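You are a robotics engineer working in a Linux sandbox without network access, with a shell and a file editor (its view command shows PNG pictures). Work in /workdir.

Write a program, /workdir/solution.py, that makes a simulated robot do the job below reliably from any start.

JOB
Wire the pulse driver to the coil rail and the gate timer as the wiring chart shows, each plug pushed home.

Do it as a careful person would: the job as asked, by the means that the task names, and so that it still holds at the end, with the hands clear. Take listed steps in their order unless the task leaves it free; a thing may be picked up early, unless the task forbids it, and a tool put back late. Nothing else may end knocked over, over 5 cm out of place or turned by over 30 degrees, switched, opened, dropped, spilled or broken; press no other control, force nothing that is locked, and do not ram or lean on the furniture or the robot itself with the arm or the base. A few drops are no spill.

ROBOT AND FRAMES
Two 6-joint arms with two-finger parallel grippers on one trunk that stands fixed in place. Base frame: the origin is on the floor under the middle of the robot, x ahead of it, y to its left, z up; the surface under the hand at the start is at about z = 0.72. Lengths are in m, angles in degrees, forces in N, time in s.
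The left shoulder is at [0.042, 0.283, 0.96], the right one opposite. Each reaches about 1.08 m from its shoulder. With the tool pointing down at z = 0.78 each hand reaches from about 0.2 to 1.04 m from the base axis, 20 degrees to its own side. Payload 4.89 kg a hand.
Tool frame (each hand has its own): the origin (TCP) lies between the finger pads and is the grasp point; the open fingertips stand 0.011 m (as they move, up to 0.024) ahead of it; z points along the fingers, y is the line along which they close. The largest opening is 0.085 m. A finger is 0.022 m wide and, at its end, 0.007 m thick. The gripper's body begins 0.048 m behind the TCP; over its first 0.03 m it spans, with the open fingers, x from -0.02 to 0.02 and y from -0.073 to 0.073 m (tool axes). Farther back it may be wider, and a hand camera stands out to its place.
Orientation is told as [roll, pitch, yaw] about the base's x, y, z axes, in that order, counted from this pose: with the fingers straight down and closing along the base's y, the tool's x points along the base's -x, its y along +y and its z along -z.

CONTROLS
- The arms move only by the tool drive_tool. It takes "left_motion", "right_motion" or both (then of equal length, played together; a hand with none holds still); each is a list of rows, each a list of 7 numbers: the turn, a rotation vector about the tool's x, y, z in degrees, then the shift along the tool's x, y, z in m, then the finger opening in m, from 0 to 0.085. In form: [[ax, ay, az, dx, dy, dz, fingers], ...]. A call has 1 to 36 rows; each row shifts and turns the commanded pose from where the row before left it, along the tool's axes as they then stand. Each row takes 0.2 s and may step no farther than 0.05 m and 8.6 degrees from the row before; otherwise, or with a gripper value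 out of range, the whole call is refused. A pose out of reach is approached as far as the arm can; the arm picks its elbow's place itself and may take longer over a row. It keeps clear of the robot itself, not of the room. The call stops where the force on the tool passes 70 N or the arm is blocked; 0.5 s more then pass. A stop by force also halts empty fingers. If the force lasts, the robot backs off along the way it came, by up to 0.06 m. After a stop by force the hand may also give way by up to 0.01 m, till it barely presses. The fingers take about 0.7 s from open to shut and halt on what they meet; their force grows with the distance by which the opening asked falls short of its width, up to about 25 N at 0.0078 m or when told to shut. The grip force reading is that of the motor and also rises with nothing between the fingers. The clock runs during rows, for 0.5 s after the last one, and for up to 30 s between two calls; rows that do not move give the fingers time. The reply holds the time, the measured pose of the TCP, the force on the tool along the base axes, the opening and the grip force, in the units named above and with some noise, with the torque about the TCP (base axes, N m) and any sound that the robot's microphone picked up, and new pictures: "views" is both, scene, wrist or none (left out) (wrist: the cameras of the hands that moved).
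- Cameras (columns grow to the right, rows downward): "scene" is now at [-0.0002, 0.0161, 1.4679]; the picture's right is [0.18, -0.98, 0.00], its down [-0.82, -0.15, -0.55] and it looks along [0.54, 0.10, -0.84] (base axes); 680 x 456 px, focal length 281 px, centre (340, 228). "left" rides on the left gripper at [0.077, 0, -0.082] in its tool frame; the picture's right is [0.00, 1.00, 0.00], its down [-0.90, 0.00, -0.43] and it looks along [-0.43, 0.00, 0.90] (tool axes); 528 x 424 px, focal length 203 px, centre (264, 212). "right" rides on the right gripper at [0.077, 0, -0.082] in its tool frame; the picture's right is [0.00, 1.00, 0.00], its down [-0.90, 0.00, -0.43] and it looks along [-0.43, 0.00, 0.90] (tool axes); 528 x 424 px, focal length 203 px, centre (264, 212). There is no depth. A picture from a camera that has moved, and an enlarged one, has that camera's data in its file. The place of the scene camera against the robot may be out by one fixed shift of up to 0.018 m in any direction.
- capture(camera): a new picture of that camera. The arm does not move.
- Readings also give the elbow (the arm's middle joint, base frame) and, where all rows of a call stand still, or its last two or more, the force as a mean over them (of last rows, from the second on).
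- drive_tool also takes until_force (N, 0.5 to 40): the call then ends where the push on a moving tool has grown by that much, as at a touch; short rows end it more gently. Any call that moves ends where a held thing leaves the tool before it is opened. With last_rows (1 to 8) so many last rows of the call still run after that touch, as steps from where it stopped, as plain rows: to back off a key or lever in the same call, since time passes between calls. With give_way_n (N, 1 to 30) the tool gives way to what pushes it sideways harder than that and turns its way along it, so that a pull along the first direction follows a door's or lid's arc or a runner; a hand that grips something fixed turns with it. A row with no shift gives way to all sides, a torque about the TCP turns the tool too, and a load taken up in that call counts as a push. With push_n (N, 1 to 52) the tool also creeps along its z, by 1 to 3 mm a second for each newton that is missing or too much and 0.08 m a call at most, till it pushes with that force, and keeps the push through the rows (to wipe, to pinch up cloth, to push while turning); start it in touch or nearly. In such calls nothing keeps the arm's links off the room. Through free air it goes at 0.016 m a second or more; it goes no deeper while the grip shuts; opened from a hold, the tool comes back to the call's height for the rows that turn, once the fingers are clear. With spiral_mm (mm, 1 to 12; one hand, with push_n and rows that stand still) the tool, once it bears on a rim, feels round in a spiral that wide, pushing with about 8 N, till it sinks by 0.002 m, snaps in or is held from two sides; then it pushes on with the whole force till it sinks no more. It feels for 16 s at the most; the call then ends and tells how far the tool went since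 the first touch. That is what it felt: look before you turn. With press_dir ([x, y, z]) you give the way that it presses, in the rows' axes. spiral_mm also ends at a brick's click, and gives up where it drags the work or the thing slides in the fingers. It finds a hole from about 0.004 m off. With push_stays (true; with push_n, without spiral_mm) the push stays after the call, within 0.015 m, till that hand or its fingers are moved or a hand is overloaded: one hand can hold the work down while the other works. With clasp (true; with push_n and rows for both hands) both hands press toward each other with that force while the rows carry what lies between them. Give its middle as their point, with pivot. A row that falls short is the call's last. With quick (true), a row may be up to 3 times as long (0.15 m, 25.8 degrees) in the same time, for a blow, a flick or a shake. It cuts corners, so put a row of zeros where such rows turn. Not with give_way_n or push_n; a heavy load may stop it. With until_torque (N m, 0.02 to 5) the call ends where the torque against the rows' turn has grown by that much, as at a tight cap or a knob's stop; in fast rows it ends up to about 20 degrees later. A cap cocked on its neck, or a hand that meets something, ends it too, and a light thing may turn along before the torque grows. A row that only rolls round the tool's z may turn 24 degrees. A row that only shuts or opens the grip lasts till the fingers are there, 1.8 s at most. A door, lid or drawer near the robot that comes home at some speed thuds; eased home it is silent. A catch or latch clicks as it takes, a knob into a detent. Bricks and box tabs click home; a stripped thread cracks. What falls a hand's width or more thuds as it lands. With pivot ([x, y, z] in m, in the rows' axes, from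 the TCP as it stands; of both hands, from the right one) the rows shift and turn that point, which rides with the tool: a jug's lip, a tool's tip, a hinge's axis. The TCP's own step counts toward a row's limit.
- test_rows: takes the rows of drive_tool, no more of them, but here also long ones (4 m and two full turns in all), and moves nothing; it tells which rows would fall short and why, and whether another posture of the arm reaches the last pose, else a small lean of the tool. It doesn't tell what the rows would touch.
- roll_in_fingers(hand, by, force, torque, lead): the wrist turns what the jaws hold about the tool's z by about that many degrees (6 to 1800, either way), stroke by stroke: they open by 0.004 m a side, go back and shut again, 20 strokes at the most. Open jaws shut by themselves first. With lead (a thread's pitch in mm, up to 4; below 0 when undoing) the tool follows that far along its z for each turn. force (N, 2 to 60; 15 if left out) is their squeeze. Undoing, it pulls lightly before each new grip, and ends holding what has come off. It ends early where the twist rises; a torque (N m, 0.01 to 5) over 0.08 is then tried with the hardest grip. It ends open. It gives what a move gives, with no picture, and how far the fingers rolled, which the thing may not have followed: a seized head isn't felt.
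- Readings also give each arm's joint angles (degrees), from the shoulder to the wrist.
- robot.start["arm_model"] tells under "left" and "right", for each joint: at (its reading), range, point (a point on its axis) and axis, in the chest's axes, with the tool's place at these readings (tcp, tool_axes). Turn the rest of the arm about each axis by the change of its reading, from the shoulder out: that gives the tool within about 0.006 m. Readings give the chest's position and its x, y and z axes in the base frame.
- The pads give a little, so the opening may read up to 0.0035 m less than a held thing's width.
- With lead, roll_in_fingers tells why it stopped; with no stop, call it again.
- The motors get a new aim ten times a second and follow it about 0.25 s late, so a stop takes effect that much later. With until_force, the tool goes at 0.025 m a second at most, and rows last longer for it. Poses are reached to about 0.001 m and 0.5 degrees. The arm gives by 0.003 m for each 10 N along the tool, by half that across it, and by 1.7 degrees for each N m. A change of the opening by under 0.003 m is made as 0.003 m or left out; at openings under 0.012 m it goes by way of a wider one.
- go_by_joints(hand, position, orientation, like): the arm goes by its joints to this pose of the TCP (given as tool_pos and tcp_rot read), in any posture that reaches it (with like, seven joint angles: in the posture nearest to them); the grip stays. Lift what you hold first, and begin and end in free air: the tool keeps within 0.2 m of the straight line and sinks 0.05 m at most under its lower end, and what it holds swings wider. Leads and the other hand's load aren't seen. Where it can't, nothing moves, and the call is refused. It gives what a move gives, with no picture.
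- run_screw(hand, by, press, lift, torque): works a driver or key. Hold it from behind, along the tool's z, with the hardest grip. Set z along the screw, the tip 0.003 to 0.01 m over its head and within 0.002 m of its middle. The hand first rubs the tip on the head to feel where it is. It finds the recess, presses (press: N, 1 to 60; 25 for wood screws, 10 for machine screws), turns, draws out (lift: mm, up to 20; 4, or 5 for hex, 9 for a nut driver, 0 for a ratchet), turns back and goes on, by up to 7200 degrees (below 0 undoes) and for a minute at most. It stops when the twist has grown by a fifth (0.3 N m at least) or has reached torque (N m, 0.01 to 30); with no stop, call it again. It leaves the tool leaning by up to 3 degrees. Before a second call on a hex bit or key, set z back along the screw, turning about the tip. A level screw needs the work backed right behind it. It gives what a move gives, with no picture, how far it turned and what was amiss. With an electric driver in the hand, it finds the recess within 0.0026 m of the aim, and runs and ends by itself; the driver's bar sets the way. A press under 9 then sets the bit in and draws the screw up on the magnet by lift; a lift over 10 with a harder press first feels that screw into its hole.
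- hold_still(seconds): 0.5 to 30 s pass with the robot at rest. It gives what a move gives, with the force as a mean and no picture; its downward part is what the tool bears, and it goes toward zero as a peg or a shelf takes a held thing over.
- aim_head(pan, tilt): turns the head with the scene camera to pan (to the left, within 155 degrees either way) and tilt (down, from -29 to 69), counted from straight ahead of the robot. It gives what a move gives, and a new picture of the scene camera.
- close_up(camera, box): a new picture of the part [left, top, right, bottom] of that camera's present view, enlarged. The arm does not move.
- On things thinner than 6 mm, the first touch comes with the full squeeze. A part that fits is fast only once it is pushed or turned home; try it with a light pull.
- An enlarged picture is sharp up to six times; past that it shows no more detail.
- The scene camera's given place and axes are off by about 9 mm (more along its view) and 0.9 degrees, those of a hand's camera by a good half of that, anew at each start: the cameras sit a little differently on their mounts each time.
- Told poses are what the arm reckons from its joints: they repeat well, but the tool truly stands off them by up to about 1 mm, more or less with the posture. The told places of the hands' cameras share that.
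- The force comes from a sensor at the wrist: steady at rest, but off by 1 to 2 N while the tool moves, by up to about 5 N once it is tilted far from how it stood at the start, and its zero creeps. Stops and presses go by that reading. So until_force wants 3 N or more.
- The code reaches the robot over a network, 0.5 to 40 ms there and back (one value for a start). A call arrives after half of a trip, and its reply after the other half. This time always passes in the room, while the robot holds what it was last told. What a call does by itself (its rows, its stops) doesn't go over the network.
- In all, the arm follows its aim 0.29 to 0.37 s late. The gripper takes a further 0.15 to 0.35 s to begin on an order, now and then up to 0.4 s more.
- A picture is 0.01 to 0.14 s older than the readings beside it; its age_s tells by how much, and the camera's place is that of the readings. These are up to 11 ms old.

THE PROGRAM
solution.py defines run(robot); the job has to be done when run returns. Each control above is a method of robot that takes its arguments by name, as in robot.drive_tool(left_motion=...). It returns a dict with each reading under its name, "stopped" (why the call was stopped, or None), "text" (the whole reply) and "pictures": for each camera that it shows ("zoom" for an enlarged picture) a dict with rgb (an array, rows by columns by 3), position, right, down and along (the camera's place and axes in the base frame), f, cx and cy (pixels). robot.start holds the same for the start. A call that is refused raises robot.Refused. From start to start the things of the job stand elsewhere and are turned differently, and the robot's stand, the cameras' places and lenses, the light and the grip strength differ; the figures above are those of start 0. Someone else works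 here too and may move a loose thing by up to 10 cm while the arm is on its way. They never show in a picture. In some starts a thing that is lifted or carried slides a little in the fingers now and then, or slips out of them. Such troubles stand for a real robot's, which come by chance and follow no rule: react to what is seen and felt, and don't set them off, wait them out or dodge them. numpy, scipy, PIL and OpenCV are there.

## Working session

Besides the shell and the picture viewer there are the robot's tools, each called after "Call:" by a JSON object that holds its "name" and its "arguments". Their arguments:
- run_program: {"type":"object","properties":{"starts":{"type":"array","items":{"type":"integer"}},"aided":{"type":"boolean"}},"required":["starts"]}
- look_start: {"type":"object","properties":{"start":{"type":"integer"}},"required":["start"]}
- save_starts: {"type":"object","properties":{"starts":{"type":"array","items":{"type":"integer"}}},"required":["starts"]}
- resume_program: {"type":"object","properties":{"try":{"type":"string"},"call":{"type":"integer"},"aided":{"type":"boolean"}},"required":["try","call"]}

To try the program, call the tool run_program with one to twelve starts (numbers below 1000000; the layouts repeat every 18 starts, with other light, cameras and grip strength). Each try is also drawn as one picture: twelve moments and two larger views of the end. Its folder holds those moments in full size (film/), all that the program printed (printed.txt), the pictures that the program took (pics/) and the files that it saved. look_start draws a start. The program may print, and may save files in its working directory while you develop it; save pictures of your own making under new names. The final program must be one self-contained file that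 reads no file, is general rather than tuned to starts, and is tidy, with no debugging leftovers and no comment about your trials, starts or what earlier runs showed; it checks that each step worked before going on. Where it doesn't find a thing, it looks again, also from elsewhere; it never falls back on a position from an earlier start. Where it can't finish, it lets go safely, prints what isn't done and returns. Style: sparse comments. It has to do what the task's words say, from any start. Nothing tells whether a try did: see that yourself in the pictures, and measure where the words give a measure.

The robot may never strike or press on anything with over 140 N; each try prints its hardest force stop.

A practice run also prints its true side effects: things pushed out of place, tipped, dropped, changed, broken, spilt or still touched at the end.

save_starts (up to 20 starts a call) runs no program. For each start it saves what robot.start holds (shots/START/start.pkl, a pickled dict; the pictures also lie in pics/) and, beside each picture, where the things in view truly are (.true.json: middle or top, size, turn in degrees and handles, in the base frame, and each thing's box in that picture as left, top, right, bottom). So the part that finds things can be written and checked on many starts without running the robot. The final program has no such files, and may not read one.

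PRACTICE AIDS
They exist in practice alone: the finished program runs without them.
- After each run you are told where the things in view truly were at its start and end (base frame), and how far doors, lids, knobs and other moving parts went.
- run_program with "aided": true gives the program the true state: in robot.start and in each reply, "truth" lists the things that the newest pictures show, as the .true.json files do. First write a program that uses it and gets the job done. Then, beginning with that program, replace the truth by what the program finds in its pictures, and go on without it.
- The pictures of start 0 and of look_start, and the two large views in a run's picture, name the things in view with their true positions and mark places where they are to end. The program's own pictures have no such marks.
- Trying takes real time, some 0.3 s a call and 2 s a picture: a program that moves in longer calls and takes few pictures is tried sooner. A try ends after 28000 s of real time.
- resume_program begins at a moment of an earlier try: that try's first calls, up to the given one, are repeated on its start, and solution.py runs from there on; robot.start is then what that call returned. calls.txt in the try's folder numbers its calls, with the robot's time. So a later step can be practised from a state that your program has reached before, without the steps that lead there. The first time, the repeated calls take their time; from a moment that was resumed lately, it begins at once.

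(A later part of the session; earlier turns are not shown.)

```bash
cd /workdir; cat src/c_sockets.py src/d_leads.py
```

```text
def socket_places(boxes):
    own = boxes[SOCKET_BOX]
    return own[:, :3] + SOCKET_SIDE[:, None] * np.stack([beside(yaw) for yaw in own[:, 3]])


def hexagon(across, per_side):
    """Points on a nut's outline (column, row) and their outward normals."""
    angles = np.repeat(np.arange(6) * np.pi / 3, per_side)
    normals = np.stack([np.cos(angles), np.sin(angles)], -1)
    along = np.tile(np.linspace(-0.2, 0.2, per_side), 6)[:, None] * across
    return normals * across / 2 + along * normals[:, ::-1] * [-1, 1], normals


def nut_scores(rgb, step):
    """How much each cell of a front panel looks like a dark hole in a nut."""
    image = np.log(blur(rgb, 0.0005 / step) + 12)
    rows, cols = np.indices(image.shape[:2])
    cells = np.stack([cols, rows], -1) + 0.5
    angles = np.arange(12) * np.pi / 6
    ring = np.stack([np.cos(angles), np.sin(angles)], -1) / step
    nut = np.stack([sample(image, cells + 0.0053 * d) for d in ring])
    panel = np.stack([sample(image, cells + 0.0096 * d) for d in ring])
    contrast = np.sort(np.linalg.norm(nut - panel, axis=-1), axis=0)[2]
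    uneven = np.median(np.linalg.norm(panel - np.median(panel, axis=0), axis=-1), axis=0)
    hole = np.sort(nut.mean(-1), axis=0)[2] - image.mean(-1)
    return np.minimum(contrast - 2 * uneven, 1.5 * hole)


def nut_middle(view, place, yaw):
    """The pixel of a socket's middle, from the outline of its nut, or None."""
    sheet = Sheet(place, -beside(yaw), -UP, 0.024, 0.024, 0.0002)
    rgb, seen = sheet.draw(view)
    if not seen[15:-15, 15:-15].all():
        return None
    image = blur(rgb, 1.0)
    panel = np.median(np.concatenate([image[:, :12], image[:, -12:]], 1).reshape(-1, 3), axis=0)
    outline, normals = hexagon(NUT_ACROSS / sheet.step, 7)
    middle, grow = np.array(sheet.shape[::-1]) / 2, 0.0
    for reach in (9, 6, 6):
        steps = np.arange(-reach, reach + 1)
        cuts = sample(image, (middle + outline + grow * normals)[:, None] + steps[:, None] * normals[:, None])
        fall = -np.diff(np.linalg.norm(cuts - panel, axis=-1), axis=1)
        weight = np.maximum(fall - 0.4 * fall.max(1, keepdims=True), 0) + 1e-9
        edge = weight @ (steps[1:] - 0.5) / weight.sum(1)
        design = np.column_stack([normals, np.ones(len(normals))])
        fit = least_squares(lambda p: design @ p - edge, np.zeros(3), loss='cauchy', f_scale=0.5)
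        middle, grow = middle + fit.x[:2], grow + fit.x[2]
    if np.mean(np.abs(fit.fun) < 1.3) < 0.7 or abs(grow) > 5:
        return None
    return view.project(sheet.point(*(middle - 0.5)))


def sight_group(view, boxes, group, reach):
    """The pixels of a group of three sockets that lies within reach of where it is expected."""
    places = socket_places(boxes)[3 * group:3 * group + 3]
    yaw = boxes[SOCKET_BOX[3 * group], 3]
    sheet = Sheet(places[1], -beside(yaw), -UP, 0.1 + 2 * reach, 0.03 + 2 * reach, 0.0006)
    rgb, seen = sheet.draw(view)
    score = nut_scores(rgb, sheet.step) * ndimage.binary_erosion(seen, iterations=8)
    peaks = np.argwhere((score == ndimage.maximum_filter(score, 15)) & (score > 0.04))
    peaks = sorted(peaks, key=lambda p: -score[tuple(p)])[:10]
    found = [(score[r, c], sheet.point(c, r)) for r, c in peaks]
    if reach < 0.01:
        chosen = [next((p for _, p in found if np.linalg.norm(p - place) < reach), None) for place in places]
    else:
        chosen, best = [], 0
        for trio in itertools.combinations(sorted(found, key=lambda f: -f[1] @ beside(yaw)), 3):
            a, b, c = (p for _, p in trio)
            even = np.linalg.norm(a + c - 2 * b) < 0.004 and abs(a[2] - c[2]) < 0.012
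            strength = sum(s for s, _ in trio) * (1 - np.linalg.norm(b - places[1]) / (3 * reach))
            if even and 0.06 < np.linalg.norm(a - c) < 0.086 and strength > best:
                chosen, best = [a, b, c], strength
    sights = {3 * group + k: nut_middle(view, p, yaw) for k, p in enumerate(chosen) if p is not None}
    return {k: px for k, px in sights.items() if px is not None}


def adjust(boxes, sightings):
    """Fits the boxes and both cameras' mounts to the sightings (hand, view, {socket: pixel})."""
    def unpack(p):
        return p[:12].reshape(3, 4), dict(zip(HANDS, p[12:24].reshape(2, 6))), p[24:].reshape(-1, 6)

    def misfit(p):
        now, mounts, wobble = unpack(p)
        places = socket_places(now)
        out = []
        for (hand, view, sights), extra in zip(sightings, wobble):
            view.set_mount(mounts[hand] + extra)
            seen = np.array(list(sights.values()))
            out.append(((view.project(places[list(sights)]) - seen) / view.f / 0.0005).ravel())
        moved = now - boxes
        out += [(moved / [0.05, 0.05, 1, 0.2]).ravel(), (np.diff(moved, axis=0) / [0.02, 0.02, 1, 0.02]).ravel()]
        out += [(now[:, 2] - SOCKET_Z) / 0.0005]
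        out += [m / [0.0035, 0.0035, 0.007, 0.007, 0.007, 0.007] for m in mounts.values()]
        return np.concatenate(out + [(wobble / np.repeat([0.0002, 0.0005], 3)).ravel()])

    start = np.concatenate([boxes.ravel(), np.zeros(12 + 6 * len(sightings))])
    fit = least_squares(misfit, start, x_scale=0.001, loss='soft_l1', f_scale=3.0, max_nfev=40)
    count = 2 * sum(len(s[2]) for s in sightings)
    now, mounts, _ = unpack(fit.x)
    for hand, view, _ in sightings:
        view.set_mount(mounts[hand])
    return now, mounts, np.sqrt(np.mean(fit.fun[:count] ** 2))



def colour_shares(ratio, hue, spread):
    """How much of each lead colour a cell shows, from its hue and its ratio to the background."""
    value, chroma = ratio.max(-1), np.ptp(ratio, axis=-1)
    share = np.clip(2.5 * chroma / np.maximum(ndimage.maximum_filter(chroma, spread), 0.45) - 0.75, 0, 1)
    gaps = np.stack([hue_gap(hue, h) for h in HUES.values()])
    shares = {c: share * (gaps.argmin(0) == k) * (gaps[k] < 25) for k, c in enumerate(HUES)}
    shares['black'] = np.clip((0.72 - value) / 0.2, 0, 1) * np.clip((0.24 - chroma) / 0.1, 0, 1)
    return {c: s.astype(np.float32) for c, s in shares.items()}


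def terminal_dots(dark, step):
    """The cells of the chart's row of twelve dots, from left to right, or None."""
    spots = blur(cv2.morphologyEx(dark, cv2.MORPH_OPEN, disc(0.009, step)), 0.003 / step)
    peaks = np.argwhere((spots == ndimage.maximum_filter(spots, int(0.018 / step))) & (spots > 0.25))
    peaks = np.array(sorted(sorted(peaks, key=lambda p: -spots[tuple(p)])[:60], key=lambda p: p[1]))
    best, dots = 0, None
    for a, b in itertools.combinations(peaks, 2):
        if 0.2 < (b[1] - a[1]) * step < 0.6 and abs(b[0] - a[0]) < 0.25 * (b[1] - a[1]):
            off = peaks[:, 0] - np.interp(peaks[:, 1], [a[1], b[1]], [a[0], b[0]], -1e3, -1e3)
            row = peaks[np.abs(off) * step < 0.005]
            gaps = np.diff(row[:, 1])
            if len(row) == 12 and gaps.max() < 1.6 * gaps.min() and spots[tuple(row.T)].sum() > best:
                best, dots = spots[tuple(row.T)].sum(), row[:, ::-1]
    return dots


def read_chart(view, place, yaw):
    """The colour of the wire at each of the twelve sockets, or None."""
    sheet = Sheet(place, -beside(yaw), -unit(UP + 0.35 * heading(yaw)), 0.66, 0.3, 0.001)
    rgb, seen = sheet.draw(view)
    rgb = blur(rgb, 0.8)
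    paper = blur(cv2.morphologyEx(rgb, cv2.MORPH_CLOSE, np.ones((25, 25))), 3)
    ratio = (rgb + 2) / (paper + 2)
    dots = terminal_dots((1 - ratio.min(-1)) * seen, sheet.step)
    if dots is None:
        return None
    gap = np.median(np.diff(dots[:, 0]))
    stub = np.stack(np.meshgrid(np.linspace(-0.25, 0.25, 17), np.linspace(0.6, 0.75, 4)), -1) * gap
    colours = []
    for dot in dots:
        across = sample(ratio, dot + stub + 0.5).mean(0)
        wire = across[across.min(-1).argmin()]
        hue = hue_and_chroma(wire)[0]
        coloured = np.ptp(wire) > 0.3 * (1 - wire.min())
        colours.append(nearest_colour(hue) if coloured else 'black')
    return colours if all(colours.count(c) == 2 for c in COLOURS) else None


def disc(size, step):
    return cv2.getStructuringElement(cv2.MORPH_ELLIPSE, (int(size / step) | 1,) * 2)


def floor_cells(rgb, seen, step):
    """The wide warm-coloured areas that reach the border of what is seen."""
    hue, chroma, _ = hue_and_chroma(blur(rgb, 0.001 / step))
    warm = ((chroma > 0.13) & (hue_gap(hue, 30) < 40) & seen).astype(np.uint8)
    labels, count = ndimage.label(cv2.morphologyEx(warm, cv2.MORPH_OPEN, disc(0.014, step)))
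    border = ~ndimage.binary_erosion(seen, iterations=3)
    floor = np.zeros(seen.shape, np.uint8)
    for k in range(1, count + 1):
        if (border & (labels == k)).sum() * step / 3 > 0.05:
            floor[labels == k] = 1
    return cv2.dilate(floor, disc(0.008, step)) > 0


PLUG_SHOWS = [(0.35, patch(np.linspace(-12.5, 12.5, 11), (1.5, 4.5))),
              (0.15, patch((10.5, 12.5), (1.5, 3.5))),
              (0.30, patch((-17, -20, -23), (1,))),
              (0.20, patch((-27, -31), (0.3,)))]
PLUG_FRONT = [(0.25, patch((15.5, 17.5), (3, 5))), (0.35, patch((17, 21, 25, 30), (0.5, 1.5)))]
PLUG_SIDES = [(0.45, patch(np.linspace(-12, 12, 9), (7.5, 9))), (0.20, patch((-18, -22, -26), (6.5,)))]


class Plug:
    """A plug on the table; score is 0 where it is hidden and only its cord's course tells its place."""

    def __init__(self, colour, place, yaw, score=0.0, course=None):
        self.colour, self.place, self.yaw, self.score, self.course = colour, place, yaw, score, course

    @classmethod
    def ending(cls, colour, course):
        """The plug at the end of a course."""
        way = unit(course[-1] - course[-4])
        return cls(colour, course[-1] + PLUG_TAIL * way, yaw_of(way), 0.0, course[::-1])

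    def points(self, local):
        return placed(local, self.place, self.yaw)

    def axis(self, *distances):
        return self.place + np.outer(distances, heading(self.yaw))


class Ground:
    """Pictures from one place, laid on the table and split into the leads' colours."""

    def __init__(self, views, sheet, free):
        self.eye, self.sheet = views[0].at, sheet
        step = sheet.step
        self.seen = np.zeros(sheet.shape, bool)
        self.shares = {c: np.zeros(sheet.shape, np.float32) for c in COLOURS}
        for view in views:
            rgb, seen = sheet.draw(view)
            seen &= free
            if seen.sum() < 100:
                continue
            grey = np.median(rgb[seen], axis=0)
            hue = true_hue(blur(rgb, 0.0005 / step), grey)
            rgb = balanced(rgb, grey).astype(np.float32)
            seen &= ~floor_cells(rgb, seen, step)
            bright = np.where(seen, rgb.mean(-1), np.median(rgb.mean(-1)[seen]))
            small = cv2.resize(bright.clip(0, 255), None, fx=step / 0.002, fy=step / 0.002, interpolation=cv2.INTER_AREA)
            table = cv2.resize(cv2.medianBlur(small.astype(np.uint8), 35), sheet.shape[::-1]).astype(np.float32)
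            ratio = (blur(rgb, 0.0005 / step) + 2) / (table[..., None] + 2)
            for colour, share in colour_shares(ratio, hue, int(0.007 / step) | 1).items():
                self.shares[colour] = np.maximum(self.shares[colour], share * seen)
            self.seen |= seen
        self.any = np.clip(sum(self.shares.values()), 0, 1)
        # What is dark right beside a coloured lead may be its shadow.
        coloured = np.clip(sum(self.shares[c] for c in HUES), 0, 1)
        bodies = cv2.morphologyEx(coloured, cv2.MORPH_OPEN, disc(0.008, step))
        shade = np.maximum(cv2.dilate(coloured, disc(0.011, step)), cv2.dilate(bodies, disc(0.024, step)))
        self.sure = dict(self.shares, black=self.shares['black'] * (1 - 0.6 * shade))

    def at(self, image, points, outside=0.0):
        return sample(image - np.float32(outside), self.sheet.cell(points) + 0.5, cv2.BORDER_CONSTANT) + outside

    def widened(self, place, yaw):
        """How much wider a round thing looks from the side."""
        ray = self.eye - place
        return np.hypot(1, ray @ beside(yaw) / ray[2])

    def match(self, shows, own, place):
        """The best place, heading and score of a plug near the given place."""
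        yaw = 0.0
        for shift, turn, turns in ((0.003, 15, 12), (0.001, 4, 4), (0.0003, 1, 3)):
            steps = shift * np.arange(-4, 5)
            places = place + np.array([(x, y, 0) for x in steps for y in steps])
            yaws = yaw + np.radians(turn) * np.arange(-turns, turns + 1)
            sides = []
            for image, pattern in ((shows, PLUG_SHOWS), (own, PLUG_FRONT), (own, PLUG_SIDES)):
                local = np.concatenate([points for _, points in pattern])
                weights = np.concatenate([np.full(len(points), w / len(points)) for w, points in pattern])
                spots = np.stack([placed(local * [1, self.widened(place, y)], 0, y) for y in yaws])
                values = self.at(image, places[:, None, None] + spots) * weights
                sides.append(np.stack([values[..., ::2].sum(-1), values[..., 1::2].sum(-1)]))
            # A shadow or the lead's other plug may lie along one side.
            spill = 1.7 * sides[2].min(0) + 0.3 * sides[2].max(0)
            scores = sides[0].sum(0) - sides[1].sum(0) - spill
            i, j = np.unravel_index(scores.argmax(), scores.shape)
            place, yaw = places[i], yaws[j]
        return place, wrap(yaw), scores.max()

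    def plugs(self, colour):
        """The plugs of a colour that lie on the table, the surest first."""
        own, step = self.sure[colour], self.sheet.step
        filled = cv2.morphologyEx(own, cv2.MORPH_CLOSE, disc(0.006, step))
        shows = blur(np.maximum(filled, 0.55 * self.any), 0.0006 / step)
        spills = blur(np.where(self.seen, own, np.float32(0.4)), 0.0006 / step)
        body = blur(filled, 0.004 / step)
        peaks = np.argwhere((body == ndimage.maximum_filter(body, int(0.012 / step))) & (body > 0.45))
        tried, found = [], []
        for row, col in sorted(peaks, key=lambda p: -body[tuple(p)]):
            place = self.sheet.point(col, row)
            if len(tried) < 14 and all(np.linalg.norm(place - other) > 0.008 for other in tried):
                tried.append(place)
                found.append(Plug(colour, *self.match(shows, spills, place)))
        kept = []
        for plug in sorted(found, key=lambda p: -p.score):
            if plug.score > 0.6 and all(np.linalg.norm(plug.place - other.place) > 0.035
                                        or abs((plug.place - other.place) @ beside(other.yaw)) > 0.009
                                        for other in kept):
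                kept.append(plug)
        return kept

    def trace(self, plug, length=CORD):
        """The course of the cord from a plug's tail."""
        step = self.sheet.step
        shows = np.where(self.seen, np.maximum(self.sure[plug.colour], 0.5 * self.any), np.float32(0.3))
        shows = blur(np.minimum(shows, 0.3 + blur(shows, 0.0015 / step)), 0.0007 / step)
        turns = np.radians(np.arange(-36, 37, 6))
        points = plug.axis(-PLUG_TAIL)[None]
        yaws, scores = np.array([plug.yaw + np.pi]), np.zeros(1)
        for _ in range(int(length / LINK)):
            new = yaws[:, None] + turns
            ends = points[:, -1:] + LINK * np.stack([np.cos(new), np.sin(new), 0 * new], -1)
            total = (scores[:, None] + self.at(shows, ends, 0.3) - 1.2 * turns ** 2).ravel()
            order = np.argsort(-total)
            states = np.column_stack([ends.reshape(-1, 3)[:, :2] // 0.002, new.ravel() // 0.2]) @ [1e6, 1e3, 1]
            keep = order[np.sort(np.unique(states[order], return_index=True)[1])[:80]]
            points = np.concatenate([points[keep // len(turns)], ends.reshape(-1, 1, 3)[keep]], 1)
            yaws, scores = new.ravel()[keep], total[keep]
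        return points[0]

    def shown(self, colour, course):
        """How much of a course shows the colour."""
        return self.at(self.sure[colour], course).mean()

    def legs(self, colour):
        """The two courses that run from a lead's outermost bend to its ends, or None."""
        labels, count = ndimage.label(blur(self.sure[colour], 0.001 / self.sheet.step) > 0.55)
        sizes = np.bincount(labels.ravel())[1:] * self.sheet.step ** 2
        found = []
        for k in np.argsort(-sizes)[:5]:
            if sizes[k] > 6e-5:
                cells = np.argwhere(labels == k + 1)
                row, col = cells[cells[:, 0] > cells[:, 0].max() - 0.004 / self.sheet.step].mean(0)
                ways = (self.sheet.right, -self.sheet.right)
                starts = [Plug(colour, self.sheet.point(col, row) + PLUG_TAIL * way, yaw_of(way)) for way in ways]
                found.append([self.trace(start, CORD / 2) for start in starts])
        return max(found, key=lambda legs: self.shown(colour, np.concatenate(legs)), default=None)

    def refit(self, colour, course):
        """A course that was seen from elsewhere, shifted sideways onto the cord."""
        across = np.cross(UP, unit(np.gradient(course, axis=0)))
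        shifts = np.linspace(-0.012, 0.012, 49)
        shows = self.at(self.sure[colour], course[:, None] + shifts[:, None] * across[:, None])
        shows = ndimage.gaussian_filter(shows, (1.5, 3), mode='nearest') - 15 * np.abs(shifts)
        return course + shifts[shows.argmax(1), None] * across

    def strokes(self, lines):
        """A map of these lines, each given with its width."""
        image = np.zeros(self.sheet.shape, np.float32)
        for points, width in lines:
            cells = np.round(self.sheet.cell(points)).astype(np.int32)
            cv2.polylines(image, [cells], False, 1, int(width / self.sheet.step))
        return image

    def foreign(self, plug, course):
        """A map of all that is not this plug or the given part of its cord."""
        wide = self.widened(plug.place, plug.yaw)
        margin = 0.014 if plug.colour == 'black' else 0.006
        mine = self.strokes([(plug.axis(0.011, -0.018), margin + 0.012 * wide), (course, 0.01 * wide)])
        others = sum(share * (1 - mine if c == plug.colour else 1) for c, share in self.sure.items())
        return np.clip(2 * others - 1, 0, 1).astype(np.float32)

    def area(self, image, place, yaw, along, across):
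        """How much of the map (mm2) lies within so many mm along and across from a place."""
        local = patch(np.arange(-along, along + 0.5), np.arange(0.5, across))
        return self.at(image, placed(local, place, yaw)).sum()


def standing_out(view, ground, colour, socket, yaw):
    """How far a plug stands out beyond its place at home in this socket, or None without a plug."""
    def along(outs, sides):
        return placed(patch(-1000 * outs, sides), socket, yaw).reshape(len(outs), -1, 3)

    shows = cv2.morphologyEx(ground.shares[colour], cv2.MORPH_CLOSE, disc(0.004, ground.sheet.step))
    points = along(np.arange(0.026, 0.039, 0.001), np.arange(0.5, 8))
    weights = ground.at(shows, points) ** 2 + 1e-3
    socket = socket + np.average((points - socket) @ beside(yaw), weights=weights) * beside(yaw)
    outs = np.arange(0.008, 0.056, 0.0005)
    body = np.cumsum(ground.at(shows, along(outs, (3.5, 4.5))).mean(1) - 0.5)
    gap = outs[body.argmax()] - 2 * PLUG_HALF
    if body.max() < 8 or not -0.004 < gap < 0.016:
        return None
    # The end of the sleeve is the sharpest mark.
    gaps = gap + np.arange(-0.0025, 0.0025, 0.0001)
    colours = sample(blur(view.rgb, 0.7), view.project(along(gaps + 0.038, (2.4, 2.7)))).mean(1)
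    change = np.linalg.norm(np.diff(colours, axis=0), axis=1)
    return np.average(gaps[1:], weights=np.maximum(change - change.max() / 2, 1e-9))


class Lead:
    """A lead as it lies: its loose ends, and its line in steps of 1 mm from the first of them on."""

    def __init__(self, ground, colour, ends, halves):
        self.colour, self.ends = colour, ends
        self.line = resampled(np.concatenate([halves[0], halves[1][::-1]]), 0.001)
        self.tree = cKDTree(self.line)
        across = np.cross(UP, unit(np.gradient(self.line, axis=0)))
        shows = np.where(ndimage.binary_erosion(ground.seen, iterations=3), ground.shares[colour], np.float32(1))
        self.shows = ground.at(shows, self.line + np.array([-0.0008, 0, 0.0008])[:, None, None] * across, 1).max(0)
        self.beneath = {}

    def distance(self, points):
        return np.minimum(self.tree.query(points, distance_upper_bound=0.04)[0], 0.04)

    def under(self, other):
        """Where along its line the other lead is seen on top of it."""
        distance, nearest = other.tree.query(self.line)
        unbroken = ndimage.minimum_filter1d(other.shows, 3)[nearest]
        return (distance < 0.0025) & (self.shows < np.minimum(unbroken - 0.1, 0.7))

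    def seen_from(self, plug):
        """The line from this end on, and how many of its points come before anything lies on it."""
        order = slice(None, None, 1 if plug is self.ends[0] else -1)
        covered = np.any([np.zeros(len(self.line)), *self.beneath.values()], axis=0)[order]
        return self.line[order], int(np.append(covered, True).argmax())

    def side(self, plug):
        """1 for the end that is on the left when the lead lies in its natural bend, else -1."""
        line = self.seen_from(plug)[0] - plug.place
        return 1 if np.cross(line[:-1], line[1:])[:, 2].sum() > 0 else -1
```

```bash
cd /workdir; cat src/d2_held.py src/e_bench.py
```

```text
def plug_edges():
    """The edges of a plug seen from behind and above, as lines of points (along, across, up), and their weights."""
    def rim(along, radius, first, last):
        angles = np.radians(np.linspace(first, last, 5))
        return np.column_stack([along + 0 * angles, radius * np.sin(angles), radius * np.cos(angles)])

    def flank(first, last):
        return np.linspace((*first, 0), (*last, 0), 5)

    edges = np.array([rim(13.8, 5.6, 0, 25), rim(13.8, 5.6, 25, 55), rim(-12.9, 5.6, 0, 30), rim(-12.9, 5.6, 30, 60),
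                      rim(-14, 4.2, 0, 60), rim(-24.1, 3, 0, 60), rim(-24.1, 3, 90, 135), flank((-17, 3.8), (-24, 3)),
                      flank((13, 5.55), (4, 5.55)), flank((0, 5.55), (-13, 5.55))]) / 1000
    return np.concatenate([edges, edges * [1, -1, 1]]), np.tile([5, 5, 5, 5, 3, 4, 5, 6, 6, 6], 2) / 100


def fit_in_fingers(view, at, axes, expected, on_table=False):
    """A held plug's middle in the tool's axes, and how far its pin dips."""
    edges, weights = plug_edges()
    along, across, up = np.moveaxis(edges, -1, 0)
    image, pose = np.log(view.rgb + 12), expected
    x, _, z = unit(expected[:3] + (at - view.at) @ axes)
    ways = np.array([[z / 1000, 0, -x / 1000, 0], [0, 0.001, 0, 0], [x / 1000, 0, z / 1000, 0], [0, 0, 0, np.radians(1)]])
    for sigma, steps, counts in ((0.35, (0.5, 0.5, 0, 2), (15, 2, 0, 10)), (0.2, (0.25, 0.25, 2, 1.2), (2, 1, 4, 4)),
                                 (0.15, (0.1, 0.1, 0.5, 0.5), (2, 2, 2, 2))):
        sigma *= view.f / 130
        slopes = [sigma / 8 * cv2.Sobel(blur(image, sigma), cv2.CV_32F, dx, 1 - dx) for dx in (1, 0)]
        poses = pose + np.array(list(itertools.product(*(s * np.arange(-n, n + 1) for s, n in zip(steps, counts))))) @ ways
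        x, y, z, dip = poses.T[..., None, None]
        local = np.stack([x - along * np.cos(dip) - up * np.sin(dip), y + across, z + along * np.sin(dip) - up * np.cos(dip)], -1)
        px = view.project(at + local @ axes.T)
        middles, runs = (px[:, :, 1:] + px[:, :, :-1]) / 2, unit(np.diff(px, axis=2))
        right, down = (sample(slope, middles.reshape(len(px), -1, 2)).reshape(*runs.shape[:-1], 3) for slope in slopes)
        strength = np.linalg.norm((right * runs[..., 1:] - down * runs[..., :1]).mean(2), axis=-1)
        off = poses - expected
        # A tilted plug rests on one of its rims.
        off[:, 2] += on_table * PLUG_HALF * np.abs(np.sin(poses[:, 3]))
        scores = strength / (strength + 0.08) @ weights - 0.6 * np.sqrt(np.abs(off[:, [0, 2]])).sum(1) - 0.1 * np.abs(off[:, 3])
        pose = poses[scores.argmax()]
    return pose, scores.max()


def log(*words):  # dbg
    with open('log.txt', 'a') as f:  # dbg
        print(*[np.round(w, 4) if isinstance(w, (np.ndarray, float)) else w for w in words], file=f)  # dbg


class Bench:
    """The boxes and the chart, and the hands' moves and looks in front of them."""

    def __init__(self, robot):
        self.robot = robot
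        self.arms = Arms(robot)
        self.boxes = self.chart = self.front = self.hand = None
        self.seated = set()
        self.held = dict.fromkeys(HANDS)

    def note(self, *words):  # dbg
        r, h = self.arms.reading, self.hand or 'left'  # dbg
        heard = [t for t in r['text'].split('\n') if 'heard' in t]  # dbg
        log('%6.1f' % r['time_s'], *words, '|', h[0], r[h + '_tool_pos'], r[h + '_tcp_rot'], r[h + '_force'], r[h + '_width'], r[h + '_finger_force'], r.get('stopped'), *heard)  # dbg

    @property
    def yaw(self):
        return self.boxes[1, 3]

    @property
    def sockets(self):
        return socket_places(self.boxes)

    @property
    def other(self):
        return HANDS[self.hand == 'left']

    def spot(self, out, left, z):
        """A place given by its distance in front of the driver and to the left of its middle."""
        return level(self.boxes[1, :3] - out * heading(self.yaw) + left * beside(self.yaw), z)

    def out(self, points):
        return (self.boxes[1, :3] - points) @ heading(self.yaw)

    def left(self, points):
        return (points - self.boxes[1, :3]) @ beside(self.yaw)

    def pair(self, colour):
        """The left and the right socket of a lead."""
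        return [k for k in range(12) if self.chart[k] == colour]

    # Finding the boxes and reading the chart

    def first_looks(self):
        for camera in ('right', 'left', 'scene'):
            yield View(self.robot.start['pictures'][camera])
        for x, y in ((0.55, -0.15), (0.7, -0.15), (0.55, -0.35), (0.55, 0.1)):
            self.use('right')
            self.arms.move({'right': [(np.array([x, y, 1.15]), attitude(0), OPEN)]}, settle=1)
            yield self.arms.look('right')

    def measure_sockets(self, boxes):
        """Both hands look at the sockets from several sides; tells whether the sightings agree."""
        arms, sightings = self.arms, []
        groups = {'left': (0, 1), 'right': (2, 3)}
        looks = np.zeros(4, int)
        self.hand = None
        for turn, pitch, distance in SOCKET_VIEWS:
            places, yaw = socket_places(boxes).reshape(2, 6, 3), boxes[1, 3]
            poses = [gazing(part.mean(0) + 0.01 * UP, distance, yaw + np.radians(turn), np.radians(pitch))
                     for part in places]
            arms.move({h: [(*pose, OPEN)] for h, pose in zip(HANDS, poses)}, settle=1)
            for hand, part in zip(HANDS, places):
                margin = (0.02 if looks[list(groups[hand])].all() else 0.055) * beside(yaw)
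                view = arms.look(hand, np.concatenate([part + margin, part - margin]))
                sights = {}
                for group in groups[hand]:
                    found = sight_group(view, boxes, group, 0.007 if looks[group] else 0.035)
                    if len(found) >= 2:
                        looks[group] += 1
                        sights.update(found)
                if sights:
                    sightings.append((hand, view, sights))
            if not sightings:
                continue
            boxes, arms.mount, misfit = adjust(boxes, sightings)
            self.note('sockets', looks, misfit)  # dbg
            if looks.min() >= 3 and misfit < 3:
                break
        self.boxes = boxes
        return looks.min() >= 2 and misfit < 3

    def survey(self):
        for view in self.first_looks():
            boxes = rough_boxes(view)
            if boxes is not None and self.measure_sockets(boxes):
                log('boxes', self.boxes.ravel(), self.arms.mount)  # dbg
                return
        raise Trouble('the sockets were not found')

    def read_chart(self):
        for left, back, pitch in ((0, 0.36, -38), (0.06, 0.4, -34), (-0.06, 0.4, -34), (0, 0.46, -28)):
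            self.use('left')
            target = self.spot(-0.18, left, SOCKET_Z + 0.18)
            self.go(*gazing(target, back, self.yaw, np.radians(pitch)), OPEN, strict=False)
            view = self.arms.look('left', target + np.outer([-0.27, 0.27], beside(self.yaw)))
            self.chart = read_chart(view, self.spot(-0.2, left, SOCKET_Z + 0.165), self.yaw)
            self.note('chart', self.chart)  # dbg
            if self.chart:
                return
        raise Trouble('the wiring chart could not be read')

    # Moving one hand while the other waits

    def use(self, hand):
        """Makes a hand the working one; the other goes aside unless it holds something."""
        if hand != self.hand:
            self.hand = hand
            if not self.held[self.other]:
                self.park(self.other)

    def park(self, hand):
        at, axes = self.arms.aim[hand]
        rest = np.array([0.4, 0.6 * SIDE[hand], 1.05]) if self.boxes is None else self.spot(0.18, 0.55 * SIDE[hand], 1.05)
        self.arms.move({hand: [(level(at, max(at[2], HOVER)), axes, None), (rest, attitude(0), None)]})

    def hand_for(self, *places):
        spare = {hand: reach_left(hand, np.array(places)).min() for hand in HANDS}
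        return self.hand if spare[self.hand] > 0.08 else max(HANDS, key=spare.get)

    def go(self, at, axes, grip=None, by=(), strict=True, **options):
        path = [(p, a, grip) for p, a in (*by, (at, axes))]
        return (self.arms.travel if strict else self.arms.move)({self.hand: path}, **options)

    def rise(self, height):
        """The waypoint straight above the hand, if it is lower than that."""
        at, axes = self.arms.aim[self.hand]
        return [(level(at, height), axes)] if at[2] < height - 0.005 else []

    def facing(self, along):
        """The hand's heading for gripping something that runs this way."""
        turn = wrap(along - self.yaw)
        return self.yaw + (turn if abs(turn) < WIDEST_TURN else wrap(turn + np.pi))

    def has_room(self, place, yaw, gap):
        """Whether the gripper clears the boxes and the plugs in them when it is down there."""
        turn = yaw - self.yaw
        if self.out(place) < 0.004 + 0.02 * abs(np.cos(turn)) + 0.057 * abs(np.sin(turn)):
            return False
        tails = self.sockets[sorted(self.seated), None] - np.outer([0.02, 0.03, 0.04], heading(self.yaw)) - place
        return not np.any((np.abs(tails @ heading(yaw)) < 0.017) & (np.abs(tails @ beside(yaw)) < gap / 2 + 0.02))

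    # Looking at the leads

    def ground(self, views, sheet):
        points = sheet.points()
        rays = (points - views[0].at) @ self.arms.pose(self.hand)[1]
        clear_of_fingers = rays[..., 0] > -0.6 * rays[..., 2]
        return Ground(views, sheet, clear_of_fingers & self.on_table(points))

    def on_table(self, points):
        return (self.out(points) > 0.004) & (self.out(points) < np.polyval(self.front, self.left(points)) - 0.003)

    def table_front(self, views):
        """The table's front edge as a line: its distance from the driver against the way to the left."""
        sheet = Sheet(self.spot(0.28, 0, PLUG_Z), -beside(self.yaw), -heading(self.yaw), 0.56, 0.12, 0.001)
        edge = []
        for view in views:
            rgb, seen = sheet.draw(view)
            table = ndimage.median_filter(np.median(rgb[:30], axis=0), (61, 1))
            plain = seen & (np.abs(np.log((rgb + 2) / (table + 2))).max(-1) < 0.25)
            columns = np.flatnonzero(seen[:40].all(0))
            edge.append(sheet.point(columns, np.cumsum(plain - 0.5, axis=0).argmax(0)[columns]))
        edge = np.concatenate(edge)[::4]
        return siegelslopes(self.out(edge), self.left(edge))[:2]

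    def overview(self, left=0.0):
        self.go(self.spot(0.11, left, TABLE + 0.29), attitude(self.yaw), GAP, by=self.rise(HOVER), settle=1)
        views = [self.arms.look(self.hand, [self.spot(out, side, PLUG_Z) for out in (-0.02, 0.3) for side in half])
                 for half in ((0.35, -0.025), (0.025, -0.35))]
        self.front = self.table_front(views)
        return self.ground(views, Sheet(self.spot(0.155, 0, PLUG_Z), -beside(self.yaw), -heading(self.yaw), 0.74, 0.31, 0.001))

    def look_down(self, place, along):
        """Looks from straight above a place at what lies behind and around it."""
        yaw = self.yaw + np.clip(wrap(self.facing(along) - self.yaw), -1.2, 1.2)
        at = within_reach(self.hand, level(place + CAMERA_AT[0] * heading(yaw), HOVER))
        self.go(at, attitude(yaw), GAP, by=self.rise(HOVER), settle=1)
        sheet = Sheet(level(place, PLUG_Z) - 0.02 * heading(along), -beside(yaw), -heading(yaw), 0.2, 0.2, 0.0006)
        return self.ground([self.arms.look(self.hand, sheet.points()[::20, ::20])], sheet)

    def seen_in(self, ground, socket):
        """How a plug in a socket appears on the table's plane."""
        ray = self.sockets[socket] - PLUG_HALF * heading(self.yaw) - ground.eye
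        return Plug(self.chart[socket], ground.eye + ray * (PLUG_Z - ground.eye[2]) / ray[2], self.yaw)

    def loose(self, ground, colour):
        """The plugs of a colour on the table, without those that are in their sockets."""
        inside = [self.seen_in(ground, k).axis(0, -0.016) for k in self.pair(colour) if k in self.seated]
        return [plug for plug in ground.plugs(colour)
                if all(np.linalg.norm(plug.place - p, axis=-1).min() > 0.012 for p in inside)]

    def ends(self, ground, colour):
        """The loose ends of a lead, each with the course of its cord."""
        seated = [k for k in self.pair(colour) if k in self.seated]
        plugs = self.loose(ground, colour)
        for plug in plugs:
            plug.course = ground.trace(plug)
            plug.score -= max(0.7 - ground.shown(colour, plug.course[:14]), 0)
        plugs = sorted((p for p in plugs if p.score > 0.55), key=lambda p: -p.score)
        if seated:
            hidden = Plug.ending(colour, ground.trace(self.seen_in(ground, seated[0])))
            return [next((p for p in plugs if p.score > 0.85 or np.linalg.norm(p.place - hidden.place) < 0.04), hidden)]
        if plugs:
            hidden = Plug.ending(colour, plugs[0].course)
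            twins = (p for p in plugs[1:] if p.score > 0.85 or np.linalg.norm(p.place - hidden.place) < 0.03)
            return [plugs[0], next(twins, hidden)]
        legs = ground.legs(colour)
        if legs is None:
            return []
        course = np.concatenate([legs[0][:0:-1], legs[1]])
        return [Plug.ending(colour, course), Plug.ending(colour, course[::-1])]

    def lead(self, ground, colour):
        """A lead as it lies, or None if it is not found."""
        seated = [self.seen_in(ground, k) for k in self.pair(colour) if k in self.seated]
        ends = self.ends(ground, colour) if len(seated) < 2 else []
        links = int(CORD / 2 / LINK) + 1
        halves = [np.concatenate([plug.axis(0.012), plug.course[:links]]) for plug in ends]
        halves += [ground.trace(plug, CORD / 2) for plug in seated]
        return Lead(ground, colour, ends, halves) if len(halves) == 2 else None

    def inspect(self, plug, within):
        """Looks closely where a plug should be; gives it as it lies now or None, and what lies around."""
        for _ in range(2):
            ground = self.look_down(plug.place, plug.yaw)
            near = [p for p in self.loose(ground, plug.colour) if np.linalg.norm(p.place - plug.place) < within]
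            if not near:
                return None, ground
            found = max(near, key=lambda p: p.score - 3 * np.linalg.norm(p.place - plug.place))
            if np.linalg.norm(found.place - plug.place) < 0.02:
                break
            plug, within = found, 0.02
        found.course = ground.trace(found, 0.06)
        return found, ground

    def look_at_fingers(self):
        at, axes = self.arms.pose(self.hand)
        return self.arms.look(self.hand, at + np.array([(0.025, 0, 0.018), (-0.025, 0, 0.005)]) @ axes.T, 4)

    def holds_only(self, view, colour):
        """Whether the picture shows this colour between the fingers, and no other lead's."""
        at, axes = self.arms.pose(self.hand)
        local = np.array([[(x, y, 0.016) for x in np.linspace(-0.002, 0.014, 17)] for y in np.linspace(-0.4, 0.4, 9)])
        points = at + local * [1, max(self.arms.width(self.hand), 0.003), 1] @ axes.T
        lines = np.median(sample(blur(view.rgb, 2), view.project(points)), axis=1)
        grey = np.median(view.rgb, axis=(0, 1))
        hue, (_, chroma, value) = true_hue(lines, grey), hue_and_chroma(balanced(lines, grey))
        k = 1 + np.argmax((chroma * value)[1:-1])
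        log('    colour', np.round(lines[k]), float(hue[k]), float(chroma[k]))  # dbg
        seen = nearest_colour(hue[k]) if chroma[k] > 0.33 and chroma[k] * value[k] > 8 else 'black'
        return seen == colour and not np.any((chroma > 0.4) & (chroma * value > 15) & (hue_gap(hue, hue[k]) > 40))

    def plug_gaps(self, sockets):
        """How far the plugs in three sockets stand out beyond their places at home; empty sockets are left out."""
        middle, yaw = self.sockets[sockets[1]] - 0.025 * heading(self.yaw), self.boxes[SOCKET_BOX[sockets[1]], 3]
        self.use(self.hand_for(middle))
        self.go(level(middle + CAMERA_AT[0] * heading(yaw), HOVER + 0.04), attitude(yaw), GAP,
                by=self.rise(HOVER), settle=1)
        sheet = Sheet(middle - 0.015 * heading(yaw), -beside(yaw), -heading(yaw), 0.14, 0.08, 0.0004)
        view = self.arms.look(self.hand, sheet.points()[::20, ::20])
        ground = self.ground([view], sheet)
        gaps = {k: standing_out(view, ground, self.chart[k], self.sockets[k], yaw) for k in sockets}
        gaps = {k: gap for k, gap in gaps.items() if gap is not None}
        self.note('gaps', {k: round(float(g) * 1000, 1) for k, g in gaps.items()})  # dbg
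        return gaps
```

```bash
cd /workdir; sed -n 1,320p src/f_job.py
```

```text
def laid_line(shape, place, yaw, side):
    """The line of a lead that is laid out in this shape, from the plug that is set down last."""
    facing = yaw - side * SPLAY
    points = resampled(shape, 0.009)
    return place - side * points[:, :1] * beside(facing) - points[:, 1:] * heading(facing)


class Planner(Bench):
    """Decides which lead to plug in or to move. No lead is plugged in over one that is still loose."""

    def __init__(self, robot):
        super().__init__(robot)
        self.scene = self.target = None
        self.leads, self.waiting, self.awkward = {}, set(), set()
        self.layouts, self.missed = [], []
        self.laid = dict.fromkeys(COLOURS, 0)
        self.setbacks = dict.fromkeys(COLOURS, 0)

    def take_stock(self, left):
        self.scene = self.overview(left)
        self.leads = {c: lead for c in COLOURS if (lead := self.lead(self.scene, c))}
        for lower, upper in itertools.permutations(self.leads.values(), 2):
            later = self.laid[upper.colour] - self.laid[lower.colour]
            covered = upper.distance(lower.line) < 0.0025 if later > 0 else lower.under(upper)
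            if lower.ends and covered.any() and later < 0:  # dbg
                log('    vetoed', lower.colour, upper.colour, np.flatnonzero(covered))  # dbg
            if lower.ends and later >= 0 and covered.any():
                lower.beneath[upper.colour] = covered
        log('    beneath', {c: list(l.beneath) for c, l in self.leads.items() if l.beneath})  # dbg

    def with_loose_ends(self, count):
        return [c for c, lead in self.leads.items() if len(lead.ends) == count]

    def in_loop(self, colour, points):
        """Which points a lead covers or comes close to once it is plugged in."""
        middle = self.left(self.sockets[self.pair(colour)]).mean()
        half = np.interp(self.out(points), (0.06, 0.1, 0.14, 0.175, 0.195), (0.102, 0.08, 0.055, 0.03, 0))
        return np.abs(self.left(points) - middle) < half

    def blockers(self, colour):
        """The loose leads that have to be moved before this one is plugged in; it may be one of them."""
        loose = set(self.with_loose_ends(2))
        found = {c for c in loose - {colour} if self.in_loop(colour, self.leads[c].line).any()}
        for _ in loose:
            found |= {upper for c in (colour, *found) for upper in self.leads[c].beneath} & loose
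        return found

    def by_hands(self, lead):
        """The lead's left and right end."""
        return sorted(lead.ends, key=lambda plug: -self.left(plug.place))

    def handy(self, lead):
        """Whether both hands can take the lead as it lies."""
        return (not lead.beneath and lead.colour not in self.awkward
                and all(reach_left(hand, plug.place) > 0 and abs(wrap(plug.yaw - self.yaw)) < WIDEST_TURN
                        for hand, plug in zip(HANDS, self.by_hands(lead))))

    def other_plugs(self, ground, colour):
        """A map of the other leads' loose plugs with their bare pins, which hardly show by colour."""
        ends = [end for c, lead in self.leads.items() if c != colour for end in lead.ends if end.score > 0]
        parts = ((-0.022, -0.014, 0.006), (-0.009, 0.009, 0.01), (0.014, 0.025, 0.005))
        return ground.strokes([(end.axis(first, last), width) for end in ends for first, last, width in parts])

    def crowding(self, plug):
        """How hard a plug is to take: about 0 in the open, 1 beside a cord."""
        foreign = np.maximum(self.scene.foreign(plug, plug.course[:5]), self.other_plugs(self.scene, plug.colour))
        return self.scene.area(foreign, plug.place, plug.yaw, 12, 18) / 100 + 6 * (1 - plug.score)

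    def choose_target(self):
        def burden(colour):
            lead = self.leads[colour]
            moves = self.blockers(colour) | (set() if self.handy(lead) else {colour})
            return (len(moves) + 0.1 * sum(map(self.crowding, lead.ends)) - 0.5 * (colour == self.target)
                    + 0.4 * sum(self.setbacks[c] for c in moves | {colour}))

        self.target = min(self.with_loose_ends(2), key=burden)
        self.waiting = self.blockers(self.target)
        self.note('target', self.target, sorted(self.waiting), self.handy(self.leads[self.target]))  # dbg

    def clutter(self, lead, lines):
        """How much each of these lines would be in the way if the lead lay along it."""
        cost, clearance = np.zeros(len(lines)), np.full(lines.shape[:2], 0.04)
        for colour, other in self.leads.items():
            if other is not lead:
                distance = other.distance(lines)
                clearance = np.minimum(clearance, distance)
                weight = 8 if colour in (self.target, *self.waiting) else 1 if other.ends else 0.1
                cost += weight * np.clip((0.03 - distance.min(1)) / 0.025, 0, 1)
                if other.ends:
                    inside = np.mean([self.in_loop(colour, lines + shift * heading(self.yaw)).any(1)
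                                      for shift in (0, 0.01, 0.02)], axis=0)
                    cost += (8 if colour == self.target else 1) * inside
        return cost + 250 * np.maximum(0.024 - clearance[:, :5].min(1), 0) + 1.2 * (1 - clearance[:, -5:].min(1) / 0.04)

    def layout(self, lead, plug, hands):
        """The best way to lay a lead out by this end: its cost, the hand, and that end's place and heading."""
        side, front = lead.side(plug), self.front[1]
        grid = list(itertools.product(np.arange(0.07, front - 0.055, 0.0125), np.arange(0.3, -0.06, -0.0125) * side))
        places = np.array([self.spot(out, left, PLUG_Z) for out, left in grid])
        yaws = self.yaw + side * SPLAY + np.radians((-24, -12, 0, 12, 24))
        lines, swung = (np.concatenate([laid_line(shape, places[:, None], yaw, side) for yaw in yaws]) for shape in LAID_SHAPES)
        near, far, yaws = np.tile(places, (len(yaws), 1)), lines[:, -3], np.repeat(yaws, len(places))
        twisted = 0.45 if self.laid[lead.colour] else 0.1
        cost = (1 - twisted) * self.clutter(lead, lines) + twisted * self.clutter(lead, swung)
        cost += 0.3 * np.abs(yaws - self.yaw - side * SPLAY) + 0.5 * np.linalg.norm(far - plug.place, axis=1)
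        overhang = np.maximum(self.out(lines).max(1) - front + 0.01, 0)
        cost += 20 * overhang + 600 * overhang ** 2
        seen = cv2.erode(self.scene.seen.astype(np.float32), disc(0.045, self.scene.sheet.step))
        cost += 50 * ((self.scene.at(seen, near) < 1) | (self.scene.at(seen, far) < 1) | (np.abs(self.left(far)) > 0.29)
                      | (self.out(far) < 0.1) | (self.out(far) > front - 0.07))
        ends = (near, far)[::side]
        cost += 1.5 * (np.minimum(reach_left('left', ends[0]), reach_left('right', ends[1])) < 0.02)
        cost += sum(4 * (np.linalg.norm(near - place, axis=1) < 0.03) for colour, place in self.layouts if colour == lead.colour)
        hanging = far + 0.04 * heading(self.yaw) + (HANGING - PLUG_Z) * UP
        costs = np.array([cost + 50 * (np.minimum(reach_left(hand, near) - 0.01, reach_left(hand, hanging)) < 0)
                          + 60 * (reach_left(hand, plug.place) < 0) + 0.05 * (hand != self.hand) for hand in hands])
        hand, best = np.unravel_index(costs.argmin(), costs.shape)
        return costs.min(), hands[hand], near[best], yaws[best]

    def ways_to_move(self, colours):
        """The lead that is best moved first, and its ends in order of ease, each with a hand."""
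        ways = []
        for colour in colours:
            lead = self.leads[colour]
            for plug in lead.ends:
                line, free = lead.seen_from(plug)
                cost, hand, _, _ = self.layout(lead, plug, HANDS)
                cost += self.crowding(plug) + 6 * (free < len(line)) + (len(line) - free) / 30 + self.setbacks[colour]
                ways.append((cost, lead, plug, hand))
        ways.sort(key=lambda way: way[0])
        log('    ways', [(round(float(c), 1), l.colour, l.side(p), h) for c, l, p, h in ways])  # dbg
        return ways[0][1], [(plug, hand) for _, lead, plug, hand in ways if lead is ways[0][1]]

    def resting_place(self, socket):
        """A free place and heading for the loose end of a lead whose other end is plugged in."""
        ground, colour = self.scene, self.chart[socket]
        start = self.left(self.sockets[sum(self.pair(colour)) - socket])
        side = np.sign(self.left(self.sockets[socket]) - start)
        taken = np.clip(sum(s for c, s in ground.sure.items() if c != colour) + ~ground.seen, 0, 1)
        places = []
        for span, swing in itertools.product(np.arange(0.13, 0.26, 0.01), np.radians((0, 8, 16, 24, 32, 40))):
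            place = self.spot(0.05 + 0.2 * np.sin(swing) + 0.2 * span, start + side * (span + 0.02) * np.cos(swing), PLUG_Z)
            yaw = self.yaw + side * min(3.7 * span + 1.3 * swing + 0.2, 1.6)
            cost = ground.area(taken, place, yaw, 28, 22) + 2 * ground.area(taken, place, yaw, 28, 8)
            cost += 1500 * abs(span - 0.2) + 100 * abs(swing - 0.25) + 5000 * (reach_left(self.hand, place) < 0.01)
            places.append((cost, place, yaw))
        return min(places, key=lambda p: p[0])[1:]


class Grip:
    """Where the fingers take a lead: its heading there, and how far behind the plug's middle that is."""

    def __init__(self, plug, place, along, behind, gap, crowded):
        self.plug, self.place, self.along, self.behind, self.gap = plug, place, along, behind, gap
        self.crowded = crowded
        self.on_cord = behind > 0.02
        self.end = self.socket = self.pose = self.pluggable = None


class Job(Planner):

    # Taking a lead

    def misses(self, place):
        """How often a grip has failed about there."""
        return sum(np.linalg.norm(place - other) < 0.015 for other in self.missed)

    def body_grip(self, plug, ground):
        """The best grip on the plug's body, or None if there is no room for the fingers."""
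        foreign = ground.foreign(plug, plug.course[:5])
        dark = (ground.shares['black'] > 0.9) & (plug.colour != 'black')
        bodies = cv2.morphologyEx(np.maximum(foreign, dark), cv2.MORPH_OPEN, disc(0.007, ground.sheet.step))
        bodies = np.maximum(bodies, self.other_plugs(ground, plug.colour))
        grips = []
        # A grip behind the plug's middle keeps the gripper clear of the boxes when the plug is home.
        for behind, off, gap in itertools.product((5, 8, 11), (0, 2, -2, 4, -4), (26, 20)):
            place = plug.points(np.array([-behind, off]) / 1000)
            if (gap - 12) / 2 - abs(off) >= 2 and self.has_room(place, plug.yaw, gap / 1000):
                cords, plugs = (ground.area(image, place, plug.yaw, 12, gap / 2 + 8) for image in (foreign, bodies))
                on_top = ground.area(foreign, plug.axis(-behind / 1000)[0], plug.yaw, 12, 6)
                if plugs < 20 and on_top < 8:
                    cost = cords + 3 * plugs + 3 * behind + 3 * abs(off) - gap
                    grips.append((cost, Grip(plug, place, plug.yaw, behind / 1000, gap / 1000, cords > 15)))
        log('    grip', *[(round(float(c)), g.behind, g.gap, g.crowded) for c, g in sorted(grips, key=lambda g: g[0])[:1]])  # dbg
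        return min(grips, key=lambda g: g[0], default=(0, None))[1]

    def cord_grips(self, plug, ground, course, hands):
        """Grips on the cord behind a plug, each with its cost."""
        foreign = np.max([ground.foreign(plug, course), self.other_plugs(ground, plug.colour), ~ground.seen], axis=0)
        grips = []
        for k in range(2, min(len(course) - 2, 24)):
            along, behind = yaw_of(course[k - 2] - course[k + 2]), PLUG_TAIL + LINK * k
            hidden = (1 - ground.at(ground.sure[plug.colour], course[k - 2:k + 3])).sum()
            if hidden < 3 and self.has_room(course[k], self.facing(along), 0.017) and any(reach_left(h, course[k]) > 0 for h in hands):
                near, far = (ground.area(foreign, course[k], along, 13, across) for across in (8, 17))
                cost = 3 * near + far + 20 * hidden + 800 * behind + 80 * self.misses(course[k]) ** 2
                grips.append((cost, Grip(plug, course[k], along, behind, 0.017, far > 15)))
        return grips

    def touch_down(self, axes):
        *by, last = [(tips_at(self.arms.aim[self.hand][0], height), axes) for height in np.arange(0.005, -0.007, -0.0017)]
        self.go(*last, by=by, strict=False, step=0.004, until_force=4)
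        return self.arms.pose(self.hand)[0][2] - FINGER_REACH - TABLE

    def shut(self, grip, at, axes):
        """Shuts the fingers and checks what they hold; gives the picture of it."""
        self.arms.move({self.hand: [(at, axes, None), (at, axes, 0.0)]})
        self.note('shut')  # dbg
        view = self.look_at_fingers()
        least, most = (0.0012, 0.0095) if grip.on_cord else (0.0105, 0.014)
        if not least < self.arms.width(self.hand) < most or not self.holds_only(view, grip.plug.colour):
            raise Trouble(f'the {grip.plug.colour} plug was not gripped')
        return view

    def square_up(self, grip, view):
        """Finds how the plug sits in the fingers; grips it anew if the hand would meet the box before it is home."""
        at, axes = self.arms.pose(self.hand)
        yaw, expected = yaw_of(-axes[:, 0]), np.append((grip.plug.place - at) @ axes * [1, 0, 1], 0)
        grip.pose, score = fit_in_fingers(view, at, axes, expected, on_table=True)
        log('    pose', (grip.pose - expected) * [1000, 1000, 1000, 57.3], score)  # dbg
        x, _, z, dip = grip.pose
        if 0.04 * dip - x < 0.002:
            middle, axes = at + axes @ [x, 0, z], attitude(yaw, dip)
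            at = middle - axes @ GRIPPED_AT
            at[2] = max(at[2], TABLE + FINGER_REACH + 0.001 + 0.011 * abs(dip))
            self.go(*self.arms.aim[self.hand], 0.02, strict=False, settle=1)
            self.go(at, axes, strict=False, step=0.004, settle=1)
            view = self.shut(grip, at, axes)
            at, axes = self.arms.pose(self.hand)
            grip.pose, score = fit_in_fingers(view, at, axes, np.append((middle - at) @ axes * [1, 0, 1], 0))
            log('    pose again', grip.pose * [1000, 1000, 1000, 57.3], score)  # dbg

    def take(self, grip, end):
        plug, yaw = grip.plug, self.facing(grip.along)
        axes, above = attitude(yaw), tips_at(grip.place, 0.0185)
        by = [(tips_at(grip.place, 0.07), axes)]
        self.note('take', plug.colour, grip.behind, grip.crowded, round(self.out(plug.place), 3), round(self.left(plug.place), 3), round(np.degrees(plug.yaw)), float(plug.score))  # dbg
        if grip.crowded and self.misses(grip.place) % 2 == 0:
            # Shut fingers pass between the cords and push them aside as they open.
            self.go(tips_at(grip.place, 0.045), axes, 0.0, by=by, settle=1)
            self.go(above, axes, step=0.005, until_force=6)
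            self.go(above, axes, grip.gap, strict=False, settle=1)
        else:
            self.go(above, axes, grip.gap, by=by, settle=1)
        self.missed.append(grip.place)
        height = self.touch_down(axes)
        self.note('down', height)  # dbg
        if height > 0.006:
            raise Trouble(f'something is in the way of the {plug.colour} plug')
        view = self.shut(grip, tips_at(grip.place, height + 0.001), axes)
        grip.end, grip.pluggable = end, not grip.on_cord and np.cos(yaw - grip.along) > 0
        if grip.pluggable:
            self.square_up(grip, view)
        self.missed.pop()
        self.held[self.hand] = grip

    def take_plug(self, ways):
        """Takes the first of these ends, each with its hand, that has room for the fingers."""
        for end, hand in ways:
            if end.score > 0 and reach_left(hand, end.place) > 0:
                self.use(hand)
                plug, ground = self.inspect(end, 0.018)
                if plug is None and end.score > 0.95:
                    raise Trouble(f'the {end.colour} lead has been moved')
                grip = plug and self.body_grip(plug, ground)
                if grip:
                    self.take(grip, end)
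                    return True
        return False

    def take_cord(self, ends):
        grips = [grip for end in ends for grip in self.cord_grips(end, self.scene, end.course, HANDS)]
        if grips:
            rough = min(grips, key=lambda g: g[0])[1]
            self.use(self.hand_for(rough.place))
            ground = self.look_down(rough.place, rough.along)
            grips = self.cord_grips(rough.plug, ground, ground.refit(rough.plug.colour, rough.plug.course), [self.hand])
        if not grips:
            raise Trouble(f'the {ends[0].colour} lead cannot be reached')
        grip = min(grips, key=lambda g: g[0])[1]
        self.take(grip, grip.plug)

    def take_somehow(self, ways):
        """Takes a lead by a plug or else by its cord; after setbacks it begins differently."""
        turn = self.setbacks[ways[0][0].colour] % 4
        if turn == 3 or not self.take_plug(ways[::-1] if turn == 2 else ways):
            self.take_cord([end for end, _ in ways])

    def take_far_end(self, far):
        """Draws the lead open, and further if need be, till the other hand gets its far end."""
        first, second, side = self.hand, self.other, SIDE[self.hand]
        out, left = min(0.24, self.boxes[1, 0] - 0.31), self.left(far.place)
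        depth, far = max(out - self.out(far.place), 0), Plug(far.colour, far.place, far.yaw)
        for span in (0.24, 0.3, 0.35):
            self.use(first)
            if side * (self.left(self.arms.aim[first][0]) - left) < span:
                at = self.spot(out, left + side * max(span ** 2 - depth ** 2, 0.2 ** 2) ** 0.5, CARRY)
                at, axes = within_reach(first, at), attitude(self.yaw + side * 0.8)
                self.haul([*self.rise(CARRY), (at, axes), (at - 0.04 * UP, axes)], gently=True)
                way = level(far.place - at, 0)
                far.place = far.place - unit(way) * max(np.linalg.norm(way) - 0.22, 0)
            elif span > 0.24:
                continue
            self.use(second)
            plug, ground = self.inspect(far, 0.11)
            far = plug or far
            grip = plug and abs(wrap(plug.yaw - self.yaw)) < WIDEST_TURN and self.body_grip(plug, ground)
            if grip and self.attempt(self.take, grip, far):
                return
            self.let_go()
        self.use(first)

    # Carrying a lead and laying it down

    def haul(self, path, other_path=None, gently=False, step=0.025):
        """Moves what is held; gently, it stops if the lead catches on something."""
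        paths = {self.hand: path, self.other: other_path} if other_path else {self.hand: path}
        paths = {hand: [(within_reach(hand, at), axes, None) for at, axes in path] for hand, path in paths.items()}
```

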